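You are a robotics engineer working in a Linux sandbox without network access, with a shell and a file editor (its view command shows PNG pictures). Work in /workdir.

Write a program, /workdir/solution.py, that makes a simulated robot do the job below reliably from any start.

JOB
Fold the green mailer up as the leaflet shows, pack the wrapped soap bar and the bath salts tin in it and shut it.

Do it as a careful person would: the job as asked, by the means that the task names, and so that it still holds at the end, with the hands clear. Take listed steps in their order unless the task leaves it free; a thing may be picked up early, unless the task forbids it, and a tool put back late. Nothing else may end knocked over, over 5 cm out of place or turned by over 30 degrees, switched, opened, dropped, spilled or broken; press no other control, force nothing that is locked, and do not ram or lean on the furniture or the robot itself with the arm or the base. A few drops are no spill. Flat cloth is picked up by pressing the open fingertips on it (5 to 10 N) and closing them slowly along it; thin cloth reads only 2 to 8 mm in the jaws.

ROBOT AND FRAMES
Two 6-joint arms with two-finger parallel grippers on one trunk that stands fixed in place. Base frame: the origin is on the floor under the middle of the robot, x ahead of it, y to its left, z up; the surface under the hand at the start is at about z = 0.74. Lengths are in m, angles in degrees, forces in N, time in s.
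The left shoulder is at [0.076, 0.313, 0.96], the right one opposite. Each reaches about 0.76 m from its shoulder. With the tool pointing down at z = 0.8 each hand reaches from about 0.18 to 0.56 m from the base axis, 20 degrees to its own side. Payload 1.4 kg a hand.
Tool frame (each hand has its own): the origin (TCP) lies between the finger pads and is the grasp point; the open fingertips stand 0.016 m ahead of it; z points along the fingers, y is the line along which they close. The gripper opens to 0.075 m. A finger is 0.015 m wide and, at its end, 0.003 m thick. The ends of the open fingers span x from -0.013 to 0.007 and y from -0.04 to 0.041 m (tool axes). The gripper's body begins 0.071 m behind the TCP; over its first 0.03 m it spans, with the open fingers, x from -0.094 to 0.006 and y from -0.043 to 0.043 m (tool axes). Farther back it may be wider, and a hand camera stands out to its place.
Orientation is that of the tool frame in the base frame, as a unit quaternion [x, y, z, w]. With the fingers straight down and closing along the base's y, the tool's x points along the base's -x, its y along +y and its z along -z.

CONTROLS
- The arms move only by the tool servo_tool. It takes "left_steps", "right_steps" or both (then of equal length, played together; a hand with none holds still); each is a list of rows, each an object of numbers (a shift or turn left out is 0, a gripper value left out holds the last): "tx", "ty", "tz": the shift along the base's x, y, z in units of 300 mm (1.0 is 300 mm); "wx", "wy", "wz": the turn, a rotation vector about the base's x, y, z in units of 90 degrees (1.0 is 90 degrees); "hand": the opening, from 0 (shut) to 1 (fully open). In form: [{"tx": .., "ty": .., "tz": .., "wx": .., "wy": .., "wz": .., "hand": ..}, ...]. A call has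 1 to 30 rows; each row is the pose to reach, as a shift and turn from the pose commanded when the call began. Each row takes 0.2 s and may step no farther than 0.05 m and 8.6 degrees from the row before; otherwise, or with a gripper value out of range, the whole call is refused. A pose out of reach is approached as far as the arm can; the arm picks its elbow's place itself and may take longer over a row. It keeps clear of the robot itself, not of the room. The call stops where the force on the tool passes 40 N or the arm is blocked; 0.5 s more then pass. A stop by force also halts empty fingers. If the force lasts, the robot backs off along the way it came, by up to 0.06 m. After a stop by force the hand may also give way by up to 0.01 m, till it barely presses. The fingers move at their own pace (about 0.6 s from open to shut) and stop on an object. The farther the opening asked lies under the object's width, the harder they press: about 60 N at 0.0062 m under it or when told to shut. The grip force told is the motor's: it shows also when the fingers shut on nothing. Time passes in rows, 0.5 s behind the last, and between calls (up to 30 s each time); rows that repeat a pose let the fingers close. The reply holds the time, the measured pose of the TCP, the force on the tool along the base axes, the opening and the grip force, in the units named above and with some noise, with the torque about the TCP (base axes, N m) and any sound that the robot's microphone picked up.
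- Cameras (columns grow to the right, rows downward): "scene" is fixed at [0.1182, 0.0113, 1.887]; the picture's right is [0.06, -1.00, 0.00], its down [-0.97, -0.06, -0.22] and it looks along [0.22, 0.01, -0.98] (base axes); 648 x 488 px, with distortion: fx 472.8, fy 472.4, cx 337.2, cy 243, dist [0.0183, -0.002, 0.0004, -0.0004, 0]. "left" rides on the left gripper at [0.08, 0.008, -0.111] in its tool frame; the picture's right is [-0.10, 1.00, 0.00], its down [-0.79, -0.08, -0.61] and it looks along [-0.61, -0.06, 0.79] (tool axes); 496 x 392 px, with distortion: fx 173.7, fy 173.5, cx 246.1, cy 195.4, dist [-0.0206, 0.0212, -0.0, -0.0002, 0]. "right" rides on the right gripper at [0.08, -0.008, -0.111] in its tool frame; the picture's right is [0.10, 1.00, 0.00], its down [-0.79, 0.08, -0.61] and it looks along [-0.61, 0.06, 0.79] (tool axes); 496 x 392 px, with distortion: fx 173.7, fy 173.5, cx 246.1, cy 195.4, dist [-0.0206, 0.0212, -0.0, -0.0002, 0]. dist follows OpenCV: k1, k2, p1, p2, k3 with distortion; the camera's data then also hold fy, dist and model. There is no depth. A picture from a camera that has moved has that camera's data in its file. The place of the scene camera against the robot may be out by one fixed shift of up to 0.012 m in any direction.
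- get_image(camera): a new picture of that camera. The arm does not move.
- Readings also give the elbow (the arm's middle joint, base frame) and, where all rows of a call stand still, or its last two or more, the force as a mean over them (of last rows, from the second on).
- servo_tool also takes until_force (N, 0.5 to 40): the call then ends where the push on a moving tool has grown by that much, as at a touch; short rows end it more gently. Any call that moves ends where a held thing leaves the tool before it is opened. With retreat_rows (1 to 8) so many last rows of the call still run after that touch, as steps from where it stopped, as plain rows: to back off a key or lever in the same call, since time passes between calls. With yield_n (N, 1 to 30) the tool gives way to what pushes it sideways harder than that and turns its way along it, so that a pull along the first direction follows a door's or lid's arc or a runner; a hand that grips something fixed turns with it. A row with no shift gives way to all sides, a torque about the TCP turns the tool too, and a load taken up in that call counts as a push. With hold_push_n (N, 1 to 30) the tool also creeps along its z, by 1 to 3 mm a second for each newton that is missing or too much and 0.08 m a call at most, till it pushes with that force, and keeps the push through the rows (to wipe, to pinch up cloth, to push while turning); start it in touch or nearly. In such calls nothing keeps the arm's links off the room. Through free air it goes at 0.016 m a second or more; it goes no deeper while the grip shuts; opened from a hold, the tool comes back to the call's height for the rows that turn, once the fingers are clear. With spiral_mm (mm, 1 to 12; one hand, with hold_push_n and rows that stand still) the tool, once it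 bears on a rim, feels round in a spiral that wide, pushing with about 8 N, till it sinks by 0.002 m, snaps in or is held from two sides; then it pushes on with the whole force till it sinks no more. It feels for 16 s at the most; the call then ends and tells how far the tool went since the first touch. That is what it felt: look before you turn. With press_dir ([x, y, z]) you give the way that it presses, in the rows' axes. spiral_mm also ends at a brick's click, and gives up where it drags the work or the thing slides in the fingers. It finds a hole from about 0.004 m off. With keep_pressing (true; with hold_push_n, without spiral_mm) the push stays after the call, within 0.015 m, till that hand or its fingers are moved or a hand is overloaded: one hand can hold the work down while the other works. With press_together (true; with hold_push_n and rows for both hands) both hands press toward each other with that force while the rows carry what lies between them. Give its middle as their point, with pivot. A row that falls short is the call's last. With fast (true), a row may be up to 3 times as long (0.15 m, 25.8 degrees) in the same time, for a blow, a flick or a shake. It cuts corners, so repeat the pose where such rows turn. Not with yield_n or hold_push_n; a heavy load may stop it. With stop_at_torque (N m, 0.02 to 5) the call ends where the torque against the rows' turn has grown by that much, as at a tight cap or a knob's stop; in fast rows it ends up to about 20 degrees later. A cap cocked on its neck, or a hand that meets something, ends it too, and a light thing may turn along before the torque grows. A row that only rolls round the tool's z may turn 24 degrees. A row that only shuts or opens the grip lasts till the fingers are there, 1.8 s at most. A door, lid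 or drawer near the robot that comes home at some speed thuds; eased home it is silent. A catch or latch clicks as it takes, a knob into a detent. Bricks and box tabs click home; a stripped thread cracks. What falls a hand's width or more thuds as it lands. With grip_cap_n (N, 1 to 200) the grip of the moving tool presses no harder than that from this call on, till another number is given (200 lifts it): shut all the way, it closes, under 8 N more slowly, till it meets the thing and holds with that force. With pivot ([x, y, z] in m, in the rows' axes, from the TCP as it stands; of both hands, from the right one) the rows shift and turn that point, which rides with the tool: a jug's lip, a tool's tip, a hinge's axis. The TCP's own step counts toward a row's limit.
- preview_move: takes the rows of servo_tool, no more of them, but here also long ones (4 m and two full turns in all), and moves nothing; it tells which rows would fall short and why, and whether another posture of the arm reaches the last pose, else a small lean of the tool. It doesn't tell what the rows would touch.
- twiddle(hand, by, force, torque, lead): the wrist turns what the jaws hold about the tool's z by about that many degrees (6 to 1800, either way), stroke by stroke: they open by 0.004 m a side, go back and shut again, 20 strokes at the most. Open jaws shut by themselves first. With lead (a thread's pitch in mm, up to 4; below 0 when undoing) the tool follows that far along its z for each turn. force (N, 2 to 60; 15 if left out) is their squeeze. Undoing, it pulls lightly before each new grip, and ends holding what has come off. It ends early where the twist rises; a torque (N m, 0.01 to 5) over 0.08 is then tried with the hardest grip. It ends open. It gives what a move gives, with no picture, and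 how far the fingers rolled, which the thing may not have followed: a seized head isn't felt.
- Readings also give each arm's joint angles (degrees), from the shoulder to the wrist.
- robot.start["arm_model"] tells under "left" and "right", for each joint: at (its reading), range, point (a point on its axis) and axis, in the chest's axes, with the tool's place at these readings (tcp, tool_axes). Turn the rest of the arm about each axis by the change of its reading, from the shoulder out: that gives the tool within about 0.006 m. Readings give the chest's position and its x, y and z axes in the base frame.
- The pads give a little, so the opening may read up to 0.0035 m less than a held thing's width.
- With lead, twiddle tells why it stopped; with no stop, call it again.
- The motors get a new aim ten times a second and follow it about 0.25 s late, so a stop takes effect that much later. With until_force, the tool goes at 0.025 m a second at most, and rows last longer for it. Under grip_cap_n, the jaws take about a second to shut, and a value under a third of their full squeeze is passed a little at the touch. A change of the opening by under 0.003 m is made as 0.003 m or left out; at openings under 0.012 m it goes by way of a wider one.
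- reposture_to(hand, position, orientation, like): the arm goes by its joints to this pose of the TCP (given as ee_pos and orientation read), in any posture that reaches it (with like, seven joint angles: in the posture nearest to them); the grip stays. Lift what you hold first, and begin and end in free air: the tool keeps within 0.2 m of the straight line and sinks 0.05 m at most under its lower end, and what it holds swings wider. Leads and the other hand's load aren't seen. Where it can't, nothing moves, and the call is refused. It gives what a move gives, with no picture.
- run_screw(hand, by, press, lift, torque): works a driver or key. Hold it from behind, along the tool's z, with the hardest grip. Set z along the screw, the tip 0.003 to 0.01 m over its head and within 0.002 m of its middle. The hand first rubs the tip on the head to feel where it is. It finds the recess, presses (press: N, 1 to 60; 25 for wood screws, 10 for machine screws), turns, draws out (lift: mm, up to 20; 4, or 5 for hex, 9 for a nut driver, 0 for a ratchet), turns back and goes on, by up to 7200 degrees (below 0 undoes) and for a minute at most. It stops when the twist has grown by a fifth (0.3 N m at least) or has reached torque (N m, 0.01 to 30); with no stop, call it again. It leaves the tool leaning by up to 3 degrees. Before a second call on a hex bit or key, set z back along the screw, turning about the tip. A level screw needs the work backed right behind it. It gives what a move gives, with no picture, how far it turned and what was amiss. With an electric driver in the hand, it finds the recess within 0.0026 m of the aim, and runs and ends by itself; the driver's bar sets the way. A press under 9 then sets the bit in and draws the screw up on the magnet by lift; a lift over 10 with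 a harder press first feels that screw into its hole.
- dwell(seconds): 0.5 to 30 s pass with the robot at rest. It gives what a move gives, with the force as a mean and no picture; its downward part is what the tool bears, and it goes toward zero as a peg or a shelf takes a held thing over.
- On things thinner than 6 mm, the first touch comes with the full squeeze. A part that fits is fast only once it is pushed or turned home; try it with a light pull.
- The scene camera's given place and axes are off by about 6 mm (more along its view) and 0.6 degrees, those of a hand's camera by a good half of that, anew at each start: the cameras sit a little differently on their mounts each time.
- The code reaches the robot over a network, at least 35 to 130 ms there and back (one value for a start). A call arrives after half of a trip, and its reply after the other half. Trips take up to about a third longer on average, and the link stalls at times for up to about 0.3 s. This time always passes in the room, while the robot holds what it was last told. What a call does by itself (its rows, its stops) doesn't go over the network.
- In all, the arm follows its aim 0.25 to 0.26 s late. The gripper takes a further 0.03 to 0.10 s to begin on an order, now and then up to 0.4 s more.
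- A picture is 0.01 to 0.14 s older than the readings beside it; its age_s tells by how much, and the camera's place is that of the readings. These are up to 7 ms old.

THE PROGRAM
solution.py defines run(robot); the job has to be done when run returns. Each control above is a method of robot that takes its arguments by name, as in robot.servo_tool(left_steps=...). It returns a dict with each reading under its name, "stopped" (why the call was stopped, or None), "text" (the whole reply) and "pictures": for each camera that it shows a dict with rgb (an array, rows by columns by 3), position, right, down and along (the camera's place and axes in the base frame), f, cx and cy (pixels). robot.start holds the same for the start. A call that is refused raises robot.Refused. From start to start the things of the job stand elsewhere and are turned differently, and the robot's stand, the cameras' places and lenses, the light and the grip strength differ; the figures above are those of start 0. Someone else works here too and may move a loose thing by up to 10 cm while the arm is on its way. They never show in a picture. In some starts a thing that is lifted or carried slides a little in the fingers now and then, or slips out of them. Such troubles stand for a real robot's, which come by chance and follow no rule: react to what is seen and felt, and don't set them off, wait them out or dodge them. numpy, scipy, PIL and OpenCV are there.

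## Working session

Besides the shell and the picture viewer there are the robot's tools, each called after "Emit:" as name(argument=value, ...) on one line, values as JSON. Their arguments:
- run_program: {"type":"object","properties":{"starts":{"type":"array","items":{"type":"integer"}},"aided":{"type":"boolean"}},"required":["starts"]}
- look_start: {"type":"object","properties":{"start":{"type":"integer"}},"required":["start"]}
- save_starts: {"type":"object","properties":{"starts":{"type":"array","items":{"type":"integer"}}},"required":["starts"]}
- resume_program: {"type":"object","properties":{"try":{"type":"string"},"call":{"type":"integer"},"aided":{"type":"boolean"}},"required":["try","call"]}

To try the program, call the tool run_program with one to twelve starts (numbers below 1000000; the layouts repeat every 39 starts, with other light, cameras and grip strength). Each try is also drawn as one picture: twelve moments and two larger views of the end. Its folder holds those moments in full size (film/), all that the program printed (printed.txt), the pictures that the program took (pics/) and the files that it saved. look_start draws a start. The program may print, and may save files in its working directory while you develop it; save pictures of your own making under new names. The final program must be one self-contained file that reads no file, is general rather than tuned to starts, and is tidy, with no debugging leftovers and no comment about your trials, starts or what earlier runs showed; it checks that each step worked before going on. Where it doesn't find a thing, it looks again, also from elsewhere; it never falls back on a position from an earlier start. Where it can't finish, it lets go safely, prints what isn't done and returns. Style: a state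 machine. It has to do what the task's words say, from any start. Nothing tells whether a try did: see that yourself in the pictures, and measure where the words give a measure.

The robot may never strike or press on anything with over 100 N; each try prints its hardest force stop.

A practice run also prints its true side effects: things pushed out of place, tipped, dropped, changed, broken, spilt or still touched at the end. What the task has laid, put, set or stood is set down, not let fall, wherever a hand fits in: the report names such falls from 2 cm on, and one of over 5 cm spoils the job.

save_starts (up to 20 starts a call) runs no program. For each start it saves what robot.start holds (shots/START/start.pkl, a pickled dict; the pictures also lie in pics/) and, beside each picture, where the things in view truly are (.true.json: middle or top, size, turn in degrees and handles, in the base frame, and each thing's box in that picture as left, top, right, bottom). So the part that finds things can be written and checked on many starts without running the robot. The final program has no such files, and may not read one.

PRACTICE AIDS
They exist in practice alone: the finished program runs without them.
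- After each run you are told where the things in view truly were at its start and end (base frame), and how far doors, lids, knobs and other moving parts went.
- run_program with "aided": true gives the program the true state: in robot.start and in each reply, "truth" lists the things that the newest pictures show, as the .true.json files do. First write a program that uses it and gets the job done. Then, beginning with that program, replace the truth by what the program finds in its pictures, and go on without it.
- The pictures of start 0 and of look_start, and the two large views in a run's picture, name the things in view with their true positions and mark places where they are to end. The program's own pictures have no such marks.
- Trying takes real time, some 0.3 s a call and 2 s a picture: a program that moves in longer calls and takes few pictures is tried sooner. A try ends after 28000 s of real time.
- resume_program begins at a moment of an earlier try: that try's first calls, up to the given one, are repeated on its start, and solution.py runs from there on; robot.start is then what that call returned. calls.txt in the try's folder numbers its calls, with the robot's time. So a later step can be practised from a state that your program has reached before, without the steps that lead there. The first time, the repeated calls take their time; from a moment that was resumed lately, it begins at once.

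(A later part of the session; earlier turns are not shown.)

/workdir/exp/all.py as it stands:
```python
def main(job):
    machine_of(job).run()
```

```bash
cd /workdir && ls && wc -l src/*.py exp/dev.py exp/ops.py exp/all.py && cat src/a_geo.py src/b_cam.py src/c_arm.py
```

```text
exp
last
lg
mk.py
old
pics
runs
shots
solution.py
src
start0
tmp
  119 src/a_geo.py
   62 src/b_cam.py
  114 src/c_arm.py
  135 src/d_rig.py
  106 src/e_model.py
  153 src/f_see.py
  127 src/f_table.py
  103 src/g_job.py
  116 src/h_fold.py
  127 src/i_walls.py
  126 src/j_lid.py
  210 src/k_move.py
   89 src/l_plan.py
  140 src/m_machine.py
   80 exp/dev.py
   20 exp/ops.py
    2 exp/all.py
 1829 total
import itertools

import numpy as np
import cv2
from scipy.ndimage import median_filter, minimum_filter1d
from scipy.optimize import least_squares
from scipy.spatial.transform import Rotation

TABLE = 0.740                 # height of the table top
CARD = 0.002                  # thickness of the board
SIDES = ('left', 'right')
UP = np.array([0.0, 0.0, 1.0])
DOWN = np.diag([-1.0, 1.0, -1.0])      # fingers straight down, camera toward the robot


class Trouble(Exception):
    """A step did not work."""


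class Moved(Trouble):
    """A loose thing is not where it should be."""


# ---------------------------------------------------------------- geometry

def vec(*a):
    return np.array(a, float)


def mm(*a):
    return np.array(a, float) / 1000


def unit(v):
    return np.asarray(v, float) / (np.linalg.norm(v) + 1e-12)


def skew(a):
    return np.array([[0, -a[2], a[1]], [a[2], 0, -a[0]], [-a[1], a[0], 0]], float)


def spin(w):
    """Rotation matrix of a rotation vector."""
    return cv2.Rodrigues(np.asarray(w, float))[0]


def rotvec(R):
    return Rotation.from_matrix(R).as_rotvec()


def turn(axis, degrees):
    return spin(unit(axis) * np.radians(degrees))


def rx(degrees):
    return turn((1, 0, 0), degrees)


def ry(degrees):
    return turn((0, 1, 0), degrees)


def rz(degrees):
    return turn((0, 0, 1), degrees)


def wrap(degrees):
    return (degrees + 180) % 360 - 180


def heading(v):
    return np.degrees(np.arctan2(v[1], v[0]))


def aim(z, x):
    """The tool's axes with the fingers along z and the camera side toward x."""
    z = unit(z)
    x = unit(np.asarray(x, float) - z * np.dot(x, z))
    return np.column_stack([x, np.cross(z, x), z])


class Pose:
    """A rigid transform; pose @ pose chains them, pose(points) maps points."""

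    def __init__(self, t=(0, 0, 0), R=None):
        self.t = np.array(t, float)
        self.R = np.eye(3) if R is None else R

    def __matmul__(self, other):
        return Pose(self.R @ other.t + self.t, self.R @ other.R)

    def __call__(self, points):
        return points @ self.R.T + self.t

    def inverse(self):
        return Pose(-self.R.T @ self.t, self.R.T)

    def nudged(self, x):
        """Shifted by x[:3] and turned about its origin by x[3:], in the outer axes."""
        return Pose(self.t + x[:3], spin(x[3:]) @ self.R)

    def minus(self, other):
        return np.r_[self.t - other.t, rotvec(self.R @ other.R.T)]


def gap(a, b):
    """How far apart two poses are; a degree counts as 3 mm."""
    step = a.minus(b)
    return np.hypot(np.linalg.norm(step[:3]), 0.17 * np.linalg.norm(step[3:]))


def sin(degrees):
    return np.sin(np.radians(degrees))


def cos(degrees):
    return np.cos(np.radians(degrees))


# ---------------------------------------------------------------- pictures

TABLE_COLOUR = vec(122, 130, 121)       # every camera is balanced to show the table like this


def greenness(colour):
    return (colour[..., 1] - (colour[..., 0] + colour[..., 2]) / 2) / (colour.sum(-1) + 30)


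def warmth(colour):
    return (colour[..., 0] - colour[..., 2]) / (colour.sum(-1) + 30)


class View:
    """A picture with its lens and its camera's pose."""

    def __init__(self, picture, name, gains=1.0):
        self.name = name
        self.rgb = picture['rgb']
        self.h, self.w = self.rgb.shape[:2]
        axes = np.column_stack([picture['right'], picture['down'], picture['along']])
        self.told = Pose(picture['position'], Rotation.from_matrix(axes).as_matrix())
        self.pose = self.told
        self.f = vec(picture['f'], picture.get('fy', picture['f']))
        self.c = vec(picture['cx'], picture['cy'])
        self.k = np.array(picture.get('dist', np.zeros(5)), float)
        self.balance(gains)

    def balance(self, gains):
        self.colour = (self.rgb * gains).astype(np.float32)
        self.soft = cv2.GaussianBlur(self.colour, (0, 0), 0.7)
        self.green = greenness(self.soft)

    def lens(self, P):
        z = np.maximum(P[..., 2], 1e-3)
        x, y = np.clip(P[..., 0] / z, -2.2, 2.2), np.clip(P[..., 1] / z, -2.2, 2.2)
        r2, k = x * x + y * y, self.k
        g = 1 + r2 * (k[0] + r2 * (k[1] + r2 * k[4]))
        u = x * g + 2 * k[2] * x * y + k[3] * (r2 + 2 * x * x)
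        v = y * g + k[2] * (r2 + 2 * y * y) + 2 * k[3] * x * y
        return np.stack([u, v], -1) * self.f + self.c

    def project(self, points, pose=None):
        pose = pose or self.pose
        return self.lens((points - pose.t) @ pose.R)

    def inside(self, uv, border=0):
        return (uv >= border).all(-1) & (uv <= vec(self.w, self.h) - 1 - border).all(-1)

    def colours(self, grid):
        """The colours at a grid of points; black where they are out of view."""
        local = (grid - self.pose.t) @ self.pose.R
        uv = self.lens(local)
        return sample(self.soft, uv) * (self.inside(uv) & (local[..., 2] > 0.02))[..., None]


def sample(image, uv):
    """The image's values at an array of places of shape (rows, columns, 2)."""
    uv = uv.astype(np.float32)
    return cv2.remap(image, uv[..., 0], uv[..., 1], cv2.INTER_LINEAR, borderMode=cv2.BORDER_REPLICATE)


# ---------------------------------------------------------------- the arms

JOINTS = [0, 1, 3, 4, 5, 6]                       # the joints that exist, of the seven that are read
STIFFNESS = vec(80, 80, 80, 10, 10, 10)           # N m per radian
PLAY = np.radians([0.15, 0.04, 0.0, 0.05, 0.15, 0.13])
TIP = Pose(mm(0, 0, 16))                          # the end of the fingers, from the TCP
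OPENING = 0.075
BODY_FRONT, BODY_TOP = 0.172, 0.852               # the robot's own platform, which the hands keep clear of
HAND_BALLS = np.array([mm(0, 0, 0, 6), mm(80, 0, -127, 24), mm(-10, 40, -90, 8), mm(-10, -40, -90, 8),
                       mm(-90, 40, -90, 8), mm(-90, -40, -90, 8), mm(-44, 0, -150, 38), mm(-44, 0, -250, 38)])
FINGERS = np.array([mm(x, side * np.interp(z, (0, 20, 40, 55), (2.5, 8, 15, 24)), -z)       # their skin, when shut
                    for z in range(0, 56, 2) for side in (-1, 1)
                    for x in np.linspace(np.interp(z, (0, 20, 40, 55), (-7, -26, -47, -72)), 6, 12)])


class Arm:
    """One arm's kinematics, and the difference between where it is read to be and where it is."""

    def __init__(self, name, start):
        model, chest = start['arm_model'][name], np.array(start['chest position'])
        self.name = name
        self.side = 1 if name == 'left' else -1
        self.at = np.radians(model['at'])[JOINTS]
        self.range = np.radians(model['range'])[JOINTS]
        self.points = np.array(model['point'])[JOINTS] + chest
        self.axes = np.array([unit(a) for a in np.array(model['axis'])[JOINTS]])
        self.cross = [skew(a) for a in self.axes]
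        self.cross2 = [K @ K for K in self.cross]
        self.tcp = Pose(np.array(model['tcp']) + chest,
                        Rotation.from_matrix(np.transpose(model['tool_axes'])).as_matrix())
        self.ordered = self.reading(start)
        self.q = self.solve(self.ordered, self.at)[0]
        self.told_mount = self.ordered.inverse() @ View(start['pictures'][name], name).told
        self.lag = np.zeros(6)
        self.errors = np.zeros(16)                # joint zeros, camera mount, sag
        self.tip_in_camera = self.told_mount.inverse() @ TIP
        self.rest = self.solve(Pose((0.33, self.side * 0.18, 0.86), DOWN), self.q)[0]

    def reading(self, reply):
        return Pose(reply[self.name + '_ee_pos'], Rotation.from_quat(reply[self.name + '_orientation']).as_matrix())

    def chain(self, q):
        """The TCP's pose, and each joint's point and axis."""
        R, t, points, axes = np.eye(3), np.zeros(3), np.zeros((6, 3)), np.zeros((6, 3))
        sines, cosines = np.sin(q - self.at), np.cos(q - self.at)
        for i in range(6):
            points[i], axes[i] = R @ self.points[i] + t, R @ self.axes[i]
            R = R @ (np.eye(3) + sines[i] * self.cross[i] + (1 - cosines[i]) * self.cross2[i])
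            t = points[i] - R @ self.points[i]
        return Pose(t, R) @ self.tcp, points, axes

    def solve(self, goal, q):
        """Joint angles near q that put the TCP at the goal, and by how far they miss it."""
        q = q.copy()
        for _ in range(50):
            pose, points, axes = self.chain(q)
            miss = np.r_[goal.t - pose.t, 0.2 * cv2.Rodrigues(goal.R @ pose.R.T)[0].ravel()]
            if np.linalg.norm(miss) < 2e-5:
                break
            J = np.vstack([np.cross(axes, pose.t - points).T, 0.2 * axes.T])
            step = np.linalg.solve(J.T @ J + 1e-6 * np.eye(6), J.T @ miss)
            q += step * min(1, 0.3 / np.abs(step).max())
            q = np.clip(q, self.range[:, 0] - 0.5, self.range[:, 1] + 0.5)
            q[2] = max(q[2], 0.0)
        return q, np.linalg.norm(miss)

    def weight(self, q):
        """The share of a full load that gravity puts on each joint."""
        pose, points, axes = self.chain(q)
        centres = np.array([(points[1] + points[2]) / 2, (points[2] + points[3]) / 2, points[4], pose(mm(-45, 0, -100))])
        masses = vec(1.5, 1.0, 0.7, 0.6)
        torque = [axes[j] @ np.cross(masses[k:] @ (centres[k:] - points[j]), -9.8 * UP)
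                  for j, k in enumerate((0, 0, 1, 2, 3, 3))]
        return np.array(torque) / vec(1, 6, 4, 1, 1, 1)

    def slack(self, q, errors):
        """True joint angles less those that are read."""
        return errors[:6] + self.weight(q) * np.r_[0, np.radians([0.15, 0.8, 0.4, 0.8]) + errors[12:], 0]

    def mount(self, errors):
        return self.told_mount.nudged(errors[6:12])

    def camera_pose(self, q, lag, errors=None):
        errors = self.errors if errors is None else errors
        return self.chain(q + self.slack(q, errors) - PLAY * lag)[0] @ self.mount(errors)

    def tip_pose(self, q=None):
        """Where the fingertips truly are."""
        return self.camera_pose(self.q if q is None else q, self.lag) @ self.tip_in_camera

    def angles_for(self, tip, q):
        """The readings at which the fingertips truly stand at this pose, and the room left to the joints' ends."""
        goal = tip @ (self.mount(self.errors) @ self.tip_in_camera).inverse()
        true, miss = self.solve(goal, q + self.errors[:6])
        q = true - self.slack(true, self.errors)
        room = np.degrees(np.minimum(q - self.range[:, 0], self.range[:, 1] - q).min())
        room = min(room, (np.degrees(q[2]) - 10) / 2.5)                  # a straight elbow pushes badly
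        balls = tip(HAND_BALLS[:, :3]) - HAND_BALLS[:, 3:]
        clear = np.maximum(balls[:, 0] - BODY_FRONT, balls[:, 2] - BODY_TOP).min()
        return q, (min(room, clear * 1000) if miss < 1e-3 else -90.0)

    def order_for(self, q, lag):
        """The order that leaves the joints at q, when each comes there in the sense of lag."""
        load = self.weight(q)
        friction = vec(0.30, 0.27, 0.0, 0.48, 0.58, 0.58) + vec(0, 0.58, 0.63, 0.25, 0.9, 0) * np.abs(load)
        droop = vec(0, 0.06, 0.04, 0.3, 1.1, 0) * load
        return q + np.radians(friction * lag - droop)

    def give(self, q, force):
        """The joint orders beyond the arm's place that make the fingertips push with this force."""
        pose, points, axes = self.chain(q)
        return np.cross(axes, pose(TIP.t) - points) @ force / STIFFNESS
```

```bash
cd /workdir && cat src/d_rig.py src/e_model.py
```

```text
# ---------------------------------------------------------------- moving

class Key:
    """A pose of the fingertips on a path, with the opening (m) and the push (N) to have there."""

    def __init__(self, t, R, grip=None, push=(0, 0, 0), wait=0, speed=None):
        self.pose = Pose(t, R)
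        self.grip, self.push, self.wait, self.speed = grip, np.array(push, float), wait, speed


class Rig:
    """Both arms, moved by the true place of their fingertips, and the cameras."""

    def __init__(self, robot):
        self.robot = robot
        self.reply = robot.start
        self.arms = {name: Arm(name, robot.start) for name in SIDES}
        self.keys = {name: self.here(name) for name in SIDES}
        self.scene_pose = View(robot.start['pictures']['scene'], 'scene').told
        self.gains = {}
        self.clicks = 0

    def tip(self, name):
        return self.arms[name].tip_pose()

    def here(self, name):
        pose = self.tip(name)
        return Key(pose.t, pose.R)

    def width(self, name):
        return self.reply[name + '_width']

    def look(self, name):
        view = View(self.robot.get_image(camera=name)['pictures'][name], name, self.gains.get(name, 1.0))
        if name == 'scene':
            view.pose = self.scene_pose
        else:
            arm = self.arms[name]
            view.q, view.lag = arm.solve(view.told @ arm.told_mount.inverse(), arm.q)[0], arm.lag.copy()
            view.pose = arm.camera_pose(view.q, view.lag)
        return view

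    def rows(self, paths, speed):
        """The paths cut into rows of 0.2 s: for each hand a list of (pose, grip, push)."""
        rows = {name: [] for name in paths}
        last = {name: self.keys[name] for name in paths}
        for i in range(max(len(path) for path in paths.values())):
            keys = {name: path[min(i, len(path) - 1)] for name, path in paths.items()}
            steps = {name: keys[name].pose.minus(last[name].pose) for name in paths}
            pace = 0.2 * min(key.speed or speed for key in keys.values())
            count = max(max(np.linalg.norm(s[:3]) / pace, np.linalg.norm(s[3:]) / min(0.12, 8 * pace))
                        for s in steps.values())
            count, wait = max(1, int(np.ceil(count))), max(key.wait for key in keys.values())
            for name, key in keys.items():
                for k in [*range(1, count + 1), *[count] * wait]:
                    share = k / count
                    rows[name].append((last[name].pose.nudged(steps[name] * share), key.grip,
                                       last[name].push + (key.push - last[name].push) * share))
            last = keys
        return rows

    def orders(self, name, rows):
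        """TCP orders for these rows, with the joints' friction and the push allowed for."""
        arm = self.arms[name]
        q, lag, orders = arm.q, arm.lag.copy(), []
        for pose, grip, push in rows:
            new, room = arm.angles_for(pose, q)
            if room < 1.5:
                raise Trouble(f'the {name} hand cannot reach {np.round(pose.t, 3)}')
            moving = np.abs(new - q) > 3e-4
            lag = np.where(moving, np.sign(new - q), lag)
            q = np.where(moving, new, q)
            orders.append((arm.chain(arm.order_for(new, lag) + arm.give(new, push))[0], grip))
        arm.lag = lag
        return orders

    def move(self, speed=0.15, settle=1, squeeze=None, **paths):
        """Takes the hands through their keys together; squeeze (N) caps their grip from now on."""
        paths = {name: path if isinstance(path, list) else [path] for name, path in paths.items()}
        rows = self.rows(paths, speed)
        orders = {name: self.orders(name, r + r[-1:] * settle) for name, r in rows.items()}
        for name, path in paths.items():
            self.keys[name] = path[-1]
        self.send(orders, {'grip_cap_n': squeeze} if squeeze else {})

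    def trim(self, name, ways=np.eye(3), tolerance=0.0015, most=0.012):
        """Orders the hand beyond its last key, along these directions, till the fingertips have got there."""
        key, extra = self.keys[name], np.zeros(3)
        for _ in range(3):
            miss = (ways @ (key.pose.t - self.tip(name).t)) @ ways
            if np.linalg.norm(miss) < tolerance:
                break
            extra += 0.8 * miss
            extra *= min(1, most / np.linalg.norm(extra))
            self.move(**{name: Key(key.pose.t + extra, key.pose.R, push=key.push)})

    def wait(self, seconds):
        self.take(self.robot.dwell(seconds=seconds))

    def send(self, orders, options):
        split = {name: [] for name in orders}
        last = {name: self.arms[name].ordered for name in orders}
        for row in zip(*orders.values()):
            steps = [pose.minus(last[name]) for name, (pose, _) in zip(orders, row)]
            count = int(max(max(np.linalg.norm(s[:3]) / 0.048, np.linalg.norm(s[3:]) / 0.145) for s in steps)) + 1
            for name, step, (pose, grip) in zip(orders, steps, row):
                split[name] += [(last[name].nudged(step * k / count), grip) for k in range(1, count + 1)]
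                last[name] = pose
        total = len(next(iter(split.values())))
        for first in range(0, total, 30):
            call = dict(options)
            for name, rows in split.items():
                arm, steps = self.arms[name], []
                for pose, grip in rows[first:first + 30]:
                    step = pose.minus(arm.ordered) / np.repeat([0.3, np.pi / 2], 3)
                    steps.append(dict(zip(('tx', 'ty', 'tz', 'wx', 'wy', 'wz'), map(float, step))))
                    if grip is not None:
                        steps[-1]['hand'] = float(np.clip(grip / OPENING, 0, 1))
                call[name + '_steps'] = steps
                arm.ordered = pose
            self.take(self.robot.servo_tool(**call))
            short = 'out of reach' in self.reply['text']
            if self.reply['stopped'] or short:
                for name in split:
                    self.arms[name].ordered = self.arms[name].reading(self.reply)
                    self.keys[name] = self.here(name)
                raise Trouble(f"a move was stopped: {self.reply['stopped'] or 'out of reach'}")

    def take(self, reply):
        self.reply = reply
        self.clicks += reply['text'].lower().count('click')
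        for arm in self.arms.values():
            arm.q = arm.solve(arm.reading(reply), np.radians(reply[arm.name + '_joint angles'])[JOINTS])[0]


# ---------------------------------------------------------------- the mailer's shape

def _panels():
    """The flat blank in mm, x to the right and y toward the lid.

    For each panel: the panel it hangs on, a point of its crease, the crease's axis, its outline.
    """
    ear = [(88.4, 58.5), (137, 58.5), (139.5, 61), (139.5, 101), (115, 114.5), (88.4, 116.5)]
    notch = [(-10.5, -117.6), (-7.4, -110.2), (0, -107.1), (7.4, -110.2), (10.5, -117.6)]
    corner = [(77.7, 227.3), (77.7, 263), (76, 271.5), (71.2, 279), (64, 283.8), (55.5, 285.5)]
    panels = {
        'base': (None, None, None, [(-90.8, -56), (90.8, -56), (90.8, 56), (-90.8, 56)]),
        'front': ('base', (0, -56), (-1, 0), [(-88.4, -56), (-88.4, -117.6), *notch, (88.4, -117.6), (88.4, -56)]),
        'back': ('base', (0, 56), (1, 0), [(-88.4, 56), (88.4, 56), (88.4, 118), (-88.4, 118)]),
        'lid': ('back', (0, 118), (1, 0), [(-82.6, 118), (82.6, 118), (82.6, 227.3), (-82.6, 227.3)]),
        'tuck': ('lid', (0, 227.3), (1, 0), corner + [(-x, y) for x, y in corner[::-1]])}
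    for side, s in (('R', 1), ('L', -1)):
        for name, parent, x, outline in (
                ('outer', 'base', 90.8, [(90.8, -56), (152.8, -56), (152.8, 56), (90.8, 56)]),
                ('top', 'outer' + side, 152.8, [(152.8, -53.6), (157.6, -53.6), (157.6, 53.6), (152.8, 53.6)]),
                ('inner', 'top' + side, 157.6, [(157.6, -53.6), (217, -50.5), (217, 50.5), (157.6, 53.6)]),
                ('earF', 'front', 88.4, [(x, -y) for x, y in ear[::-1]]),
                ('earB', 'back', 88.4, ear),
                ('wing', 'lid', 82.6, [(82.6, 122), (95, 124), (110, 134), (124, 150), (135.5, 167), (135.5, 204),
                                       (82.6, 223.5)])):
            panels[name + side] = (parent, (s * x, 0), (0, -s), [(s * a, b) for a, b in outline[::s]])
    return panels


PANELS = _panels()
NAMES = list(PANELS)
OUTLINE = {name: np.array([mm(x, y, 0) for x, y in panel[3]]) for name, panel in PANELS.items()}


def _along(outline, step):
    """Points along an outline, and its direction at each."""
    points, ways = [], []
    for a, b in zip(outline, np.roll(outline, -1, 0)):
        count = max(1, int(np.linalg.norm(b - a) / step))
        points += [a + (b - a) * (k + 0.5) / count for k in range(count)]
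        ways += [unit(b - a)] * count
    return np.array(points), np.array(ways)


_RIMS = [_along(OUTLINE[name], 0.005) for name in NAMES]
RIM, RIM_WAY = (np.vstack(part) for part in zip(*_RIMS))
RIM_PANEL = np.concatenate([np.full(len(points), i) for i, (points, _) in enumerate(_RIMS)])
FINE_OUTLINE = {name: np.array([a + (b - a) * k / 4 for a, b in zip(Q, np.roll(Q, -1, 0)) for k in range(4)])
                for name, Q in OUTLINE.items()}


class Mailer:
    """The mailer's pose and the angle of each crease, in degrees from flat."""

    def __init__(self, pose, angles=None):
        self.pose = pose
        self.angles = {name: 0.0 for name in NAMES[1:]} | (angles or {})
        self.panels = {'base': pose}
        for name, (parent, point, axis, _) in list(PANELS.items())[1:]:
            R, point = turn((*axis, 0), self.angles[name]), mm(*point, 0)
            self.panels[name] = self.panels[parent] @ Pose(point - R @ point, R)

    @staticmethod
    def lying(x, y, yaw, angles=None):
        return Mailer(Pose((x, y, TABLE + CARD / 2), rz(yaw)), angles)

    @property
    def yaw(self):
        return heading(self.pose.R[:, 0])

    def folded(self, **angles):
        return Mailer(self.pose, self.angles | angles)

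    def at(self, x, y, z=0.0, panel='base'):
        """The place of a point given in mm in a panel's flat coordinates."""
        return self.panels[panel](mm(x, y, z))

    def way(self, x, y, z=0.0, panel='base'):
        return self.panels[panel].R @ vec(x, y, z)

    def outlines(self):
        return [self.panels[name](OUTLINE[name]) for name in NAMES]

    def pierced(self, panel, points):
        """How far (mm) these points reach through a panel from its outer face."""
        local = self.panels[panel].inverse()(points)
        hull = cv2.convexHull(OUTLINE[panel][:, :2].astype(np.float32))[:, 0]
        edge, to = np.roll(hull, -1, 0) - hull, local[:, None, :2] - hull
        within = (edge[:, 0] * to[..., 1] >= edge[:, 1] * to[..., 0]).all(1)
        return 1000 * (local[within, 2].max(initial=0) + CARD / 2)

    def rim(self, chosen=slice(None)):
        R = np.array([self.panels[name].R for name in NAMES])[RIM_PANEL[chosen]]
        t = np.array([self.panels[name].t for name in NAMES])[RIM_PANEL[chosen]]
        return np.einsum('nij,nj->ni', R, RIM[chosen]) + t, np.einsum('nij,nj->ni', R, RIM_WAY[chosen])

    def silhouette(self, view, names=NAMES):
        mask = np.zeros((view.h, view.w), np.uint8)
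        for name in names:
            points = (view.pose.inverse() @ self.panels[name])(FINE_OUTLINE[name])
            points = points[points[:, 2] > 0.01]
            if len(points) > 2:
                cv2.fillPoly(mask, [np.round(view.lens(points) * 16).astype(np.int32)], 1, shift=4)
        return mask
```

```bash
cd /workdir && cat src/f_see.py src/f_table.py src/g_job.py
```

```text
# ---------------------------------------------------------------- seeing the mailer

GREEN, NOT_GREEN = 0.10, 0.07          # greenness of the board at least, and of the room at most


def outline_matches(view, mailer, reach):
    """Finds the green outline within reach pixels of where the model has it.

    Gives the rim points that were found, their places in the picture and the outward normals there.
    """
    points, ways = mailer.rim()
    uv = view.project(points)
    along = view.project(points + ways * 1e-3) - uv
    normals = along[:, ::-1] * vec(1, -1) / (np.linalg.norm(along, axis=1)[:, None] + 1e-9)
    mask = mailer.silhouette(view).astype(np.float32)
    outer, inner = sample(mask, np.stack([uv + 3 * normals, uv - 3 * normals]))
    normals[outer > inner] *= -1
    seen = np.flatnonzero((np.abs(outer - inner) > 0.9) & view.inside(uv, 4))
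    if not len(seen):
        return seen, uv[seen], normals[seen]
    uv, normals = uv[seen], normals[seen]
    s, k = np.arange(-reach - 3, reach + 3.01, 0.5), 6
    line = uv[:, None] + normals[:, None] * s[None, :, None]
    green, colour = sample(view.green, line), sample(view.colour, line)
    edge = (green[:, :-2 * k] > GREEN) & (green[:, 2 * k:] < NOT_GREEN) & \
        (colour[:, 2 * k:, 1] > 0.8 * colour[:, :-2 * k, 1])
    score = edge * (green[:, k - 2:-k - 2] - green[:, k + 2:-k + 2]) * np.exp(-0.5 * (s[k:-k] / reach) ** 2)
    best, rows = score.argmax(1), np.arange(len(seen))
    found = score[rows, best] > 0.02
    window = colour[rows[:, None], best[:, None] + np.arange(2 * k + 1)]
    step = window[:, 0] - window[:, -1]
    share = np.einsum('nkc,nc->nk', window - window[:, -1:], step) / ((step * step).sum(1)[:, None] + 1e-6)
    offset = s[best] + (np.clip(share, -0.2, 1.2).sum(1) - 0.5) * 0.5
    return seen[found], (uv + normals * offset[:, None])[found], normals[found]


def search_blank(views):
    """The flat blank's place on the table, from its green shape, and how well that fits (1 is perfect)."""
    cell, x0, y0, size = 0.005, -0.15, -0.7, 280
    X, Y = np.meshgrid(x0 + cell * np.arange(size), y0 + cell * np.arange(size), indexing='ij')
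    grid = np.stack([X, Y, np.full_like(X, TABLE)], -1)
    votes, counts = np.zeros((2, size, size), np.float32)
    for view in views:
        uv = view.project(grid)
        green, light = sample(view.green, uv), sample(view.soft[..., 1], uv)
        known = view.inside(uv) & ((green > GREEN) | (light > 0.6 * np.median(view.soft[..., 1])))
        votes += known * np.where(green > GREEN, 1.0, -0.6)
        counts += known
    evidence = (votes / np.maximum(counts, 1)).astype(np.float32)
    best, half = (-1.0,), 68
    for yaw in range(-180, 180, 4):
        shape = np.zeros((2 * half + 1,) * 2, np.float32)
        for outline in OUTLINE.values():
            cells = (outline @ rz(yaw).T)[:, 1::-1] / cell + half
            cv2.fillPoly(shape, [np.round(cells * 16).astype(np.int32)], 1, shift=4)
        pattern = 2 * shape - cv2.dilate(shape, np.ones((9, 9)))
        score = cv2.matchTemplate(evidence, pattern, cv2.TM_CCORR) / shape.sum()
        i, j = np.unravel_index(score.argmax(), score.shape)
        best = max(best, (float(score[i, j]), x0 + (i + half) * cell, y0 + (j + half) * cell, yaw))
    return Mailer.lying(*best[1:]), best[0]


def locate_camera(view, mailer, reaches=(24, 16, 10, 5, 3, 3)):
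    """Fits the view's pose to the mailer.  Gives the weight matrix of that fit, or None for a poor one."""
    prior, x = view.pose, np.zeros(6)
    for reach in reaches:
        chosen, uv, normals = outline_matches(view, mailer, reach)
        points = mailer.rim(chosen)[0]

        def misfit(x):
            return np.r_[((view.project(points, prior.nudged(x)) - uv) * normals).sum(1), x / np.repeat([0.02, 0.1], 3)]

        fit = least_squares(misfit, x, loss='cauchy', f_scale=reach / 5, x_scale=0.01, max_nfev=15)
        x = fit.x
        view.pose = prior.nudged(x)
    if (np.abs(fit.fun[:-6]) < 0.8).sum() < 90:
        view.pose = prior
        return None
    return fit.jac.T @ fit.jac


FINGER_MARK = mm(6.3, 0, 15.2)          # midway between the two places where the fingers look 3 mm thick


def fingertips(views, mount):
    """Where the middle between the open fingertips lies in the camera's axes, or None if they are not made out."""
    step = 0.25
    Y, Z = np.meshgrid(np.arange(-60, 60, step), np.arange(36, -4, -step))
    uv = views[0].lens(mount.inverse()(np.stack([np.full_like(Y, 6.0), Y, Z], -1) / 1000))
    found = []
    for view in views:
        light, rays = sample(view.colour[..., 1], uv), []
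        for side in (-1, 1):
            columns = np.abs(Y[0] - side * 39) < 17
            patch, y = light[:, columns], Y[0, columns]
            around = np.r_[patch[:120, :12].ravel(), patch[:120, -12:].ravel(), patch[:20].ravel()]
            ground, finger = np.median(around), np.percentile(patch[-50:], 15)
            dark = (ground - patch) / max(ground - finger, 1)
            dark = dark * cv2.dilate((dark > 0.5).astype(np.uint8), np.ones((21, 21)))
            widths = dark.sum(1) * step
            thin = np.flatnonzero(widths[:-10] < 3.0)
            if len(thin) and around.std() < 0.25 * (ground - finger):
                row = thin.max()
                band = dark[row:row + 8].sum(0)
                z = np.interp(3.0, widths[row:row + 2], Z[row:row + 2, 0])
                ray = mm(6, band @ y / (band.sum() + 1e-9), z) - mount.t
                rays.append(ray / ray[2])
        if len(rays) == 2:
            found.append(mount.R.T @ (rays[0] + rays[1]) / 2 * 0.078 / (rays[1][1] - rays[0][1]))
    return np.median(found, axis=0) if len(found) > 1 else None


def calibrate(rig, blank, views):
    """Fits both arms' errors and the blank's place to hand pictures of the flat blank.  Gives the blank."""
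    marks = {name: fingertips([v for v in views if v.name == name], rig.arms[name].told_mount) for name in SIDES}
    spread = np.r_[np.radians([1.2, 1.0, 1.0, 1.5, 1.5, 1.5]), [0.004] * 3, np.radians([0.5] * 3), np.radians([0.3] * 4)]
    floor = np.diag(np.r_[[0.0006] * 3, np.radians([0.15] * 3)] ** 2)
    shots = []
    for view in views:
        weight = locate_camera(view, blank)
        if weight is not None:
            whiten = np.linalg.inv(np.linalg.cholesky(np.linalg.inv(weight) * 1.5 + floor))
            shots.append((view, blank.pose.inverse() @ view.pose, whiten))
    if min(sum(view.name == name for view, _, _ in shots) for name in SIDES) < 4:
        raise Trouble('too few good pictures of the blank')

    def unpack(x):
        return blank.pose.nudged(np.r_[x[:2] * 0.03, 0, 0, 0, x[2] * 0.1]), \
            {'left': x[3:19] * spread, 'right': x[19:] * spread}

    def misfit(x):
        pose, errors = unpack(x)
        out = [x]
        for view, relative, whiten in shots:
            camera = rig.arms[view.name].camera_pose(view.q, view.lag, errors[view.name])
            out.append(whiten @ camera.minus(pose @ relative))
        for name, mark in marks.items():
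            if mark is not None:
                out.append((rig.arms[name].mount(errors[name])(mark) - FINGER_MARK) / 0.0004)
        return np.concatenate(out)

    fit = least_squares(misfit, np.zeros(35), loss='soft_l1', f_scale=2.0, max_nfev=25)
    pose, errors = unpack(fit.x)
    for name, arm in rig.arms.items():
        arm.errors = errors[name]
        arm.tip_in_camera = arm.mount(arm.errors).inverse() @ TIP
        rig.keys[name] = rig.here(name)
    for view in views:
        view.pose = rig.arms[view.name].camera_pose(view.q, view.lag)
    note('calibrated', len(shots), 'rms', np.sqrt((fit.fun[35:] ** 2).mean()), marks, fit.x)
    return Mailer(pose)


# ---------------------------------------------------------------- seeing the table and the things on it

class Grid:
    """Level cells at one height; rows run along x and columns along y."""

    def __init__(self, centre, half, cell, z=TABLE):
        self.cell = cell
        self.xs, self.ys = (c + cell * np.arange(-round(h / cell), round(h / cell) + 1) for c, h in zip(centre, half))
        X, Y = np.meshgrid(self.xs, self.ys, indexing='ij')
        self.points = np.stack([X, Y, np.full_like(X, z)], -1)

    def cover(self, polygons):
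        """1 in the cells under these polygons, else 0."""
        mask = np.zeros(self.points.shape[:2], np.float32)
        for polygon in polygons:
            cells = (polygon[:, :2] - self.points[0, 0, :2])[:, ::-1] / self.cell
            cv2.fillPoly(mask, [np.round(cells * 16).astype(np.int32)], 1, shift=4)
        return mask


def whole_table(z=TABLE):
    return Grid((0.5, 0), (0.4, 0.68), 0.005, z)


def grown(mask, cells):
    return cv2.dilate(mask.astype(np.float32), np.ones((2 * cells + 1,) * 2))


def balance(views, blank):
    """Finds each camera's colour gains from the table round the blank, and applies them to these views."""
    grid = whole_table()
    under = grid.cover(blank.outlines())
    ring, gains = grown(under, 12) > grown(under, 3), {}
    for name in {view.name for view in views}:
        seen = np.vstack([view.colours(grid.points)[ring] for view in views if view.name == name])
        seen = seen[seen[:, 1] > 0.7 * np.percentile(seen[seen[:, 1] > 0, 1], 70)]
        gains[name] = TABLE_COLOUR / np.median(seen, axis=0)
    for view in views:
        view.balance(gains[view.name])
    return gains


class Table:
    """For each y, the stretch of x over which the table top is free: from its near edge to what stands at the back."""

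    def __init__(self, views, blank, things):
        grid = whole_table()
        colours = np.array([view.colours(grid.points) for view in views])
        lit = colours[..., 1] > 65
        like = lit & (np.abs(greenness(colours) - greenness(TABLE_COLOUR)) < 0.011)
        share = cv2.blur(like.sum(0) / np.maximum(lit.sum(0), 1), (3, 3))
        loose = grown(grid.cover([thing.outline() for thing in things]), 5)
        under = grown(grid.cover(blank.outlines()), 2)
        free = (share > 0.45) | (loose > 0)
        middle = np.searchsorted(grid.xs, np.clip(blank.pose.t[0], 0.33, 0.42))
        blocked = cv2.morphologyEx((~free & (under == 0)).astype(np.uint8), cv2.MORPH_OPEN, np.ones((4, 4))) > 0
        blocked[0] = blocked[-1] = True
        self.ys = grid.ys
        self.far = minimum_filter1d(median_filter(grid.xs[middle + blocked[middle:].argmax(0)], 7), 5)
        edges = grid.xs[middle - blocked[middle::-1].argmax(0)]
        self.near = np.percentile(edges[np.abs(grid.ys) < 0.4], 60)

    def clearance(self, points, radii=0.0):
        """How far balls about these points keep from what stands at the back, which leans away as it rises."""
        sideways = np.linspace(-0.06, 0.06, 13)
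        far = np.interp(points[:, 1:2] + sideways, self.ys, self.far) + 0.4 * np.maximum(points[:, 2:] - TABLE, 0)
        return (np.hypot(np.maximum(far - points[:, :1], 0), sideways).min(1) - radii).min()


class Thing:
    """The soap bar, known by the brown band on its top, or the round purple tin."""
    HEIGHT = 0.018

    def __init__(self, name, side, width):
        self.name, self.side, self.width, self.round = name, side, width, name == 'tin'
        self.shape = np.array([rz(a) @ vec(width / 2, 0, 0) for a in range(0, 360, 20)] if self.round else
                              [vec(0.035 * x, width / 2 * y, 0) for x, y in ((1, 1), (-1, 1), (-1, -1), (1, -1))])
        self.pose = None

    def outline(self):
        return self.pose(self.shape)

    def marks(self, view, grid):
        """From 1 where the view shows the thing's colour to -1 where it shows another; 0 where it is dark."""
        colours = view.colours(grid.points)
        green, warm = greenness(colours), warmth(colours)
        beyond = np.minimum(-0.02 - green, 0.015 - warm) / 0.012 if self.round else \
            np.minimum((warm - 0.068) / 0.025, (0.03 - green) / 0.01)
        return (np.clip(beyond, -1, 1) * (colours.sum(-1) > 170)).astype(np.float32)

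    def hints(self, views):
        """The places on the table that show most of the thing's colour, best first."""
        grid = whole_table(TABLE + self.HEIGHT)
        marks = np.array([self.marks(view, grid) for view in views])
        share = np.maximum(marks, 0).sum(0) / ((marks != 0).sum(0) + 1)
        score = cv2.GaussianBlur(share, (0, 0), 2.5) - 1.5 * cv2.GaussianBlur(share, (0, 0), 8)
        peaks = (score > grown(score, 8) - 1e-6) & (score > 0.02) & (grid.points[..., 0] > BODY_FRONT)
        return grid.points[peaks][np.argsort(-score[peaks])][:4]

    def fit(self, views, near, reach=0.018):
        """How well the thing fits within reach of a place (1 is perfect), and its best pose there."""
        top, cell, half = vec(near[0], near[1], TABLE + self.HEIGHT), 0.0015, 44
        grid, stencil = Grid(top, (reach + half * cell,) * 2, cell, top[2]), Grid((0, 0), (half * cell,) * 2, cell)
        yaws, scores, weight = [0] if self.round else range(0, 180, 3), 0.0, 0.15
        for view in views:
            marks, ray = self.marks(view, grid), view.pose.t - top
            share = unit(ray)[2] ** 3 * min(1.5, view.f[0] / np.linalg.norm(ray) / 600)
            foot = np.clip(ray * self.HEIGHT / (ray[2] + self.HEIGHT), -0.03, 0.03)
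            maps = []
            for yaw in yaws:
                corners = np.vstack([self.shape, self.shape + foot]) if self.round else self.shape * vec(1, 0.37, 0)
                inner = stencil.cover([cv2.convexHull((corners @ rz(yaw).T)[:, :2].astype(np.float32))[:, 0]])
                ring = grown(inner, 5) - inner
                maps.append(cv2.matchTemplate(marks, inner / inner.sum() - ring / ring.sum(), cv2.TM_CCORR) / 2)
            scores += share * np.array(maps)
            weight += share * np.sqrt((marks != 0)[half // 2:-half // 2, half // 2:-half // 2].mean())
        k, i, j = np.unravel_index(scores.argmax(), scores.shape)
        return float(scores.max() / weight), Pose((grid.xs[i + half], grid.ys[j + half], TABLE), rz(yaws[k]))

    def find(self, views):
        """Looks for the thing all over the table, and tells whether it was found."""
        score, pose = max((self.fit(views, hint) for hint in self.hints(views)), key=lambda fit: fit[0], default=(0, None))
        if score > 0.3:
            self.pose = pose
        return score > 0.3


# ---------------------------------------------------------------- the job

LEFT, RIGHT = -1, 1
HAND = {LEFT: 'left', RIGHT: 'right'}
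LETTER = {LEFT: 'L', RIGHT: 'R'}
PINS = {'front': (-14, 44, (50, -4, 50), 19), 'lid': (-12, -34, (28, 28, 90), 17), 'wall': (28, 24, (30, 8, 90), 20),
        'side': (48, -18, (8, 12, 0), 16), 'wing': (40, -18, (15, 0, 90), 14)}
FRONT_PLAN = {10: (22, 6, 90, 40, -108), 45: (30, 16, 90, 40, -108), 90: (36, 25, 95, 42, -108),
              125: (42, 30, 105, 62, -106)}
FRONT_EAR_PLAN = {0: (20, 25, 90, 129, -72), 35: (25, 22, 90, 128, -80), 80: (50, 8, 80, 125, -92),
                  150: (38, -12, 80, 122, -76)}
BACK_EAR_PLAN = {0: (60, 10, 0, 128, 90), 80: (45, 30, 0, 128, 99), 150: (25, 53, 0, 128, 79)}
BACK_PLAN = {0: (74, 3, 0, 78, 86)}
ASTRIDE = (35, 26, 90)
DRAG_SPOTS = [(-190, -25), (190, -25), (-190, 30), (190, 30), (-115, -85), (115, -85), (-115, 85), (115, 85),
              (-110, 185), (110, 185), (0, 255), (0, 170), (0, 0), (0, -85)]
ASIDE_DEPTHS = {LEFT: (0.5, 0.45, 0.4), RIGHT: (0.37, 0.33, 0.29)}
ASIDE_HEADINGS = {LEFT: (5,), RIGHT: (20, 50, 80, -20)}
PACKED_AT = {'soap': (-20, 3, 90), 'tin': (38, 0, 180)}
LOOKOUTS = [(0.27, 0.36, 0.95, -25), (0.36, 0.36, 0.93, 25), (0.40, 0.25, 0.99, -20), (0.30, 0.22, 0.97, -80)]
HOME = Mailer.lying(0.38, 0.0, -86).pose
PLACES = sorted((Mailer.lying(0.38 + 0.012 * i, 0.025 * j, -86 + 4 * k).pose
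                 for i in range(-5, 9) for j in range(-3, 8) for k in range(-6, 6)),
                key=lambda pose: gap(pose, HOME) + 0.5 * abs(pose.t[0] - HOME.t[0]))
CREASE = 0.8                  # a crease's stiffness, in N m per radian and metre
YIELD, SET = 15.0, 0.6        # a crease keeps about this share of what it is bent beyond this angle
CREASE_LENGTH = {name: np.ptp(OUTLINE[name] @ vec(*PANELS[name][2], 0)) for name in NAMES[1:]}


def steps(first, last, size):
    return np.linspace(first, last, max(1, int(np.ceil(abs(last - first) / size))) + 1)


def between(table, at):
    """The row of a table of rows by number, interpolated."""
    return [np.interp(at, list(table), column) for column in np.transpose(list(table.values()))]


def hand_axes(yaw, out=0.0, roll=0.0):
    """Fingers down with the camera on the side opposite the heading yaw; out tilts them toward that heading."""
    return rz(yaw) @ ry(-out) @ rx(roll) @ DOWN


class Job:
    def __init__(self, robot):
        self.rig = Rig(robot)
        self.box = self.table = None
        self.things = {'soap': Thing('soap', LEFT, 0.046), 'tin': Thing('tin', RIGHT, 0.051)}
        self.pinned = None

    def park_key(self, name, grip=None):
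        side = self.rig.arms[name].side
        return Key((0.27, side * 0.36, 0.95), hand_axes(-side * 25), grip)

    def park(self, *names, grip=None):
        self.rig.move(speed=0.2, settle=1, **{name: self.park_key(name, grip) for name in names or SIDES})

    def survey(self):
        rig = self.rig
        self.park(grip=OPENING)
        views = [rig.look(name) for name in ('scene', *SIDES)]
        blank, score = search_blank(views)
        note('search', blank.pose.t, blank.yaw, score)
        shots = []
        for name in SIDES:
            side = rig.arms[name].side
            for x, y, z, yaw, out, roll in ((0.33, 0.10, 0.92, -20, 0, 0), (0.30, 0.02, 0.86, 10, 20, -15),
                                            (0.40, 0.02, 0.87, -50, 15, 15), (0.36, -0.03, 0.86, -90, 25, 0),
                                            (0.28, 0.04, 0.85, -100, -5, -15), (0.38, 0.12, 0.85, -110, 10, 25),
                                            (0.35, 0.14, 0.85, -45, -10, -10)):
                rig.move(speed=0.2, settle=2, **{name: Key((x, side * y, z), hand_axes(side * yaw, out, side * roll))})
                shots.append(rig.look(name))
            self.park(name)
        self.box = calibrate(rig, blank, shots)
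        scene = rig.look('scene')
        rig.gains = balance([*shots, scene], self.box)
        if locate_camera(scene, self.box, (16, 10, 5, 3, 3)) is not None:
            rig.scene_pose = scene.pose
        note('blank', self.box.pose.t, self.box.yaw, 'scene', scene.pose.minus(scene.told))
        views = [*shots, scene, *[rig.look(name) for name in SIDES]]
        for thing in self.things.values():
            if not thing.find(views):
                self.search(thing)
        self.table = Table(views, self.box, self.things.values())
        self.surveyed(views)

    def aside(self, thing):
        return np.linalg.norm(thing.pose.t - self.spot_for(thing)) < 0.04

    def withdraw(self):
        """Lets go, and takes both hands away along their fingers and upward."""
        self.pinned = None
        for s, name in HAND.items():
            here = self.rig.here(name)
            here.grip = min(OPENING, self.rig.width(name) + 0.016)
            back = self.backed(here, 0.05)
            high = self.raised(back, max(0.0, 0.9 - back.pose.t[2]))
            for keys in ([here, here, here], [back], [high], [self.park_key(name)]):
                try:
                    self.go(s, keys, speed=0.1)
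                except Trouble:
                    continue
```

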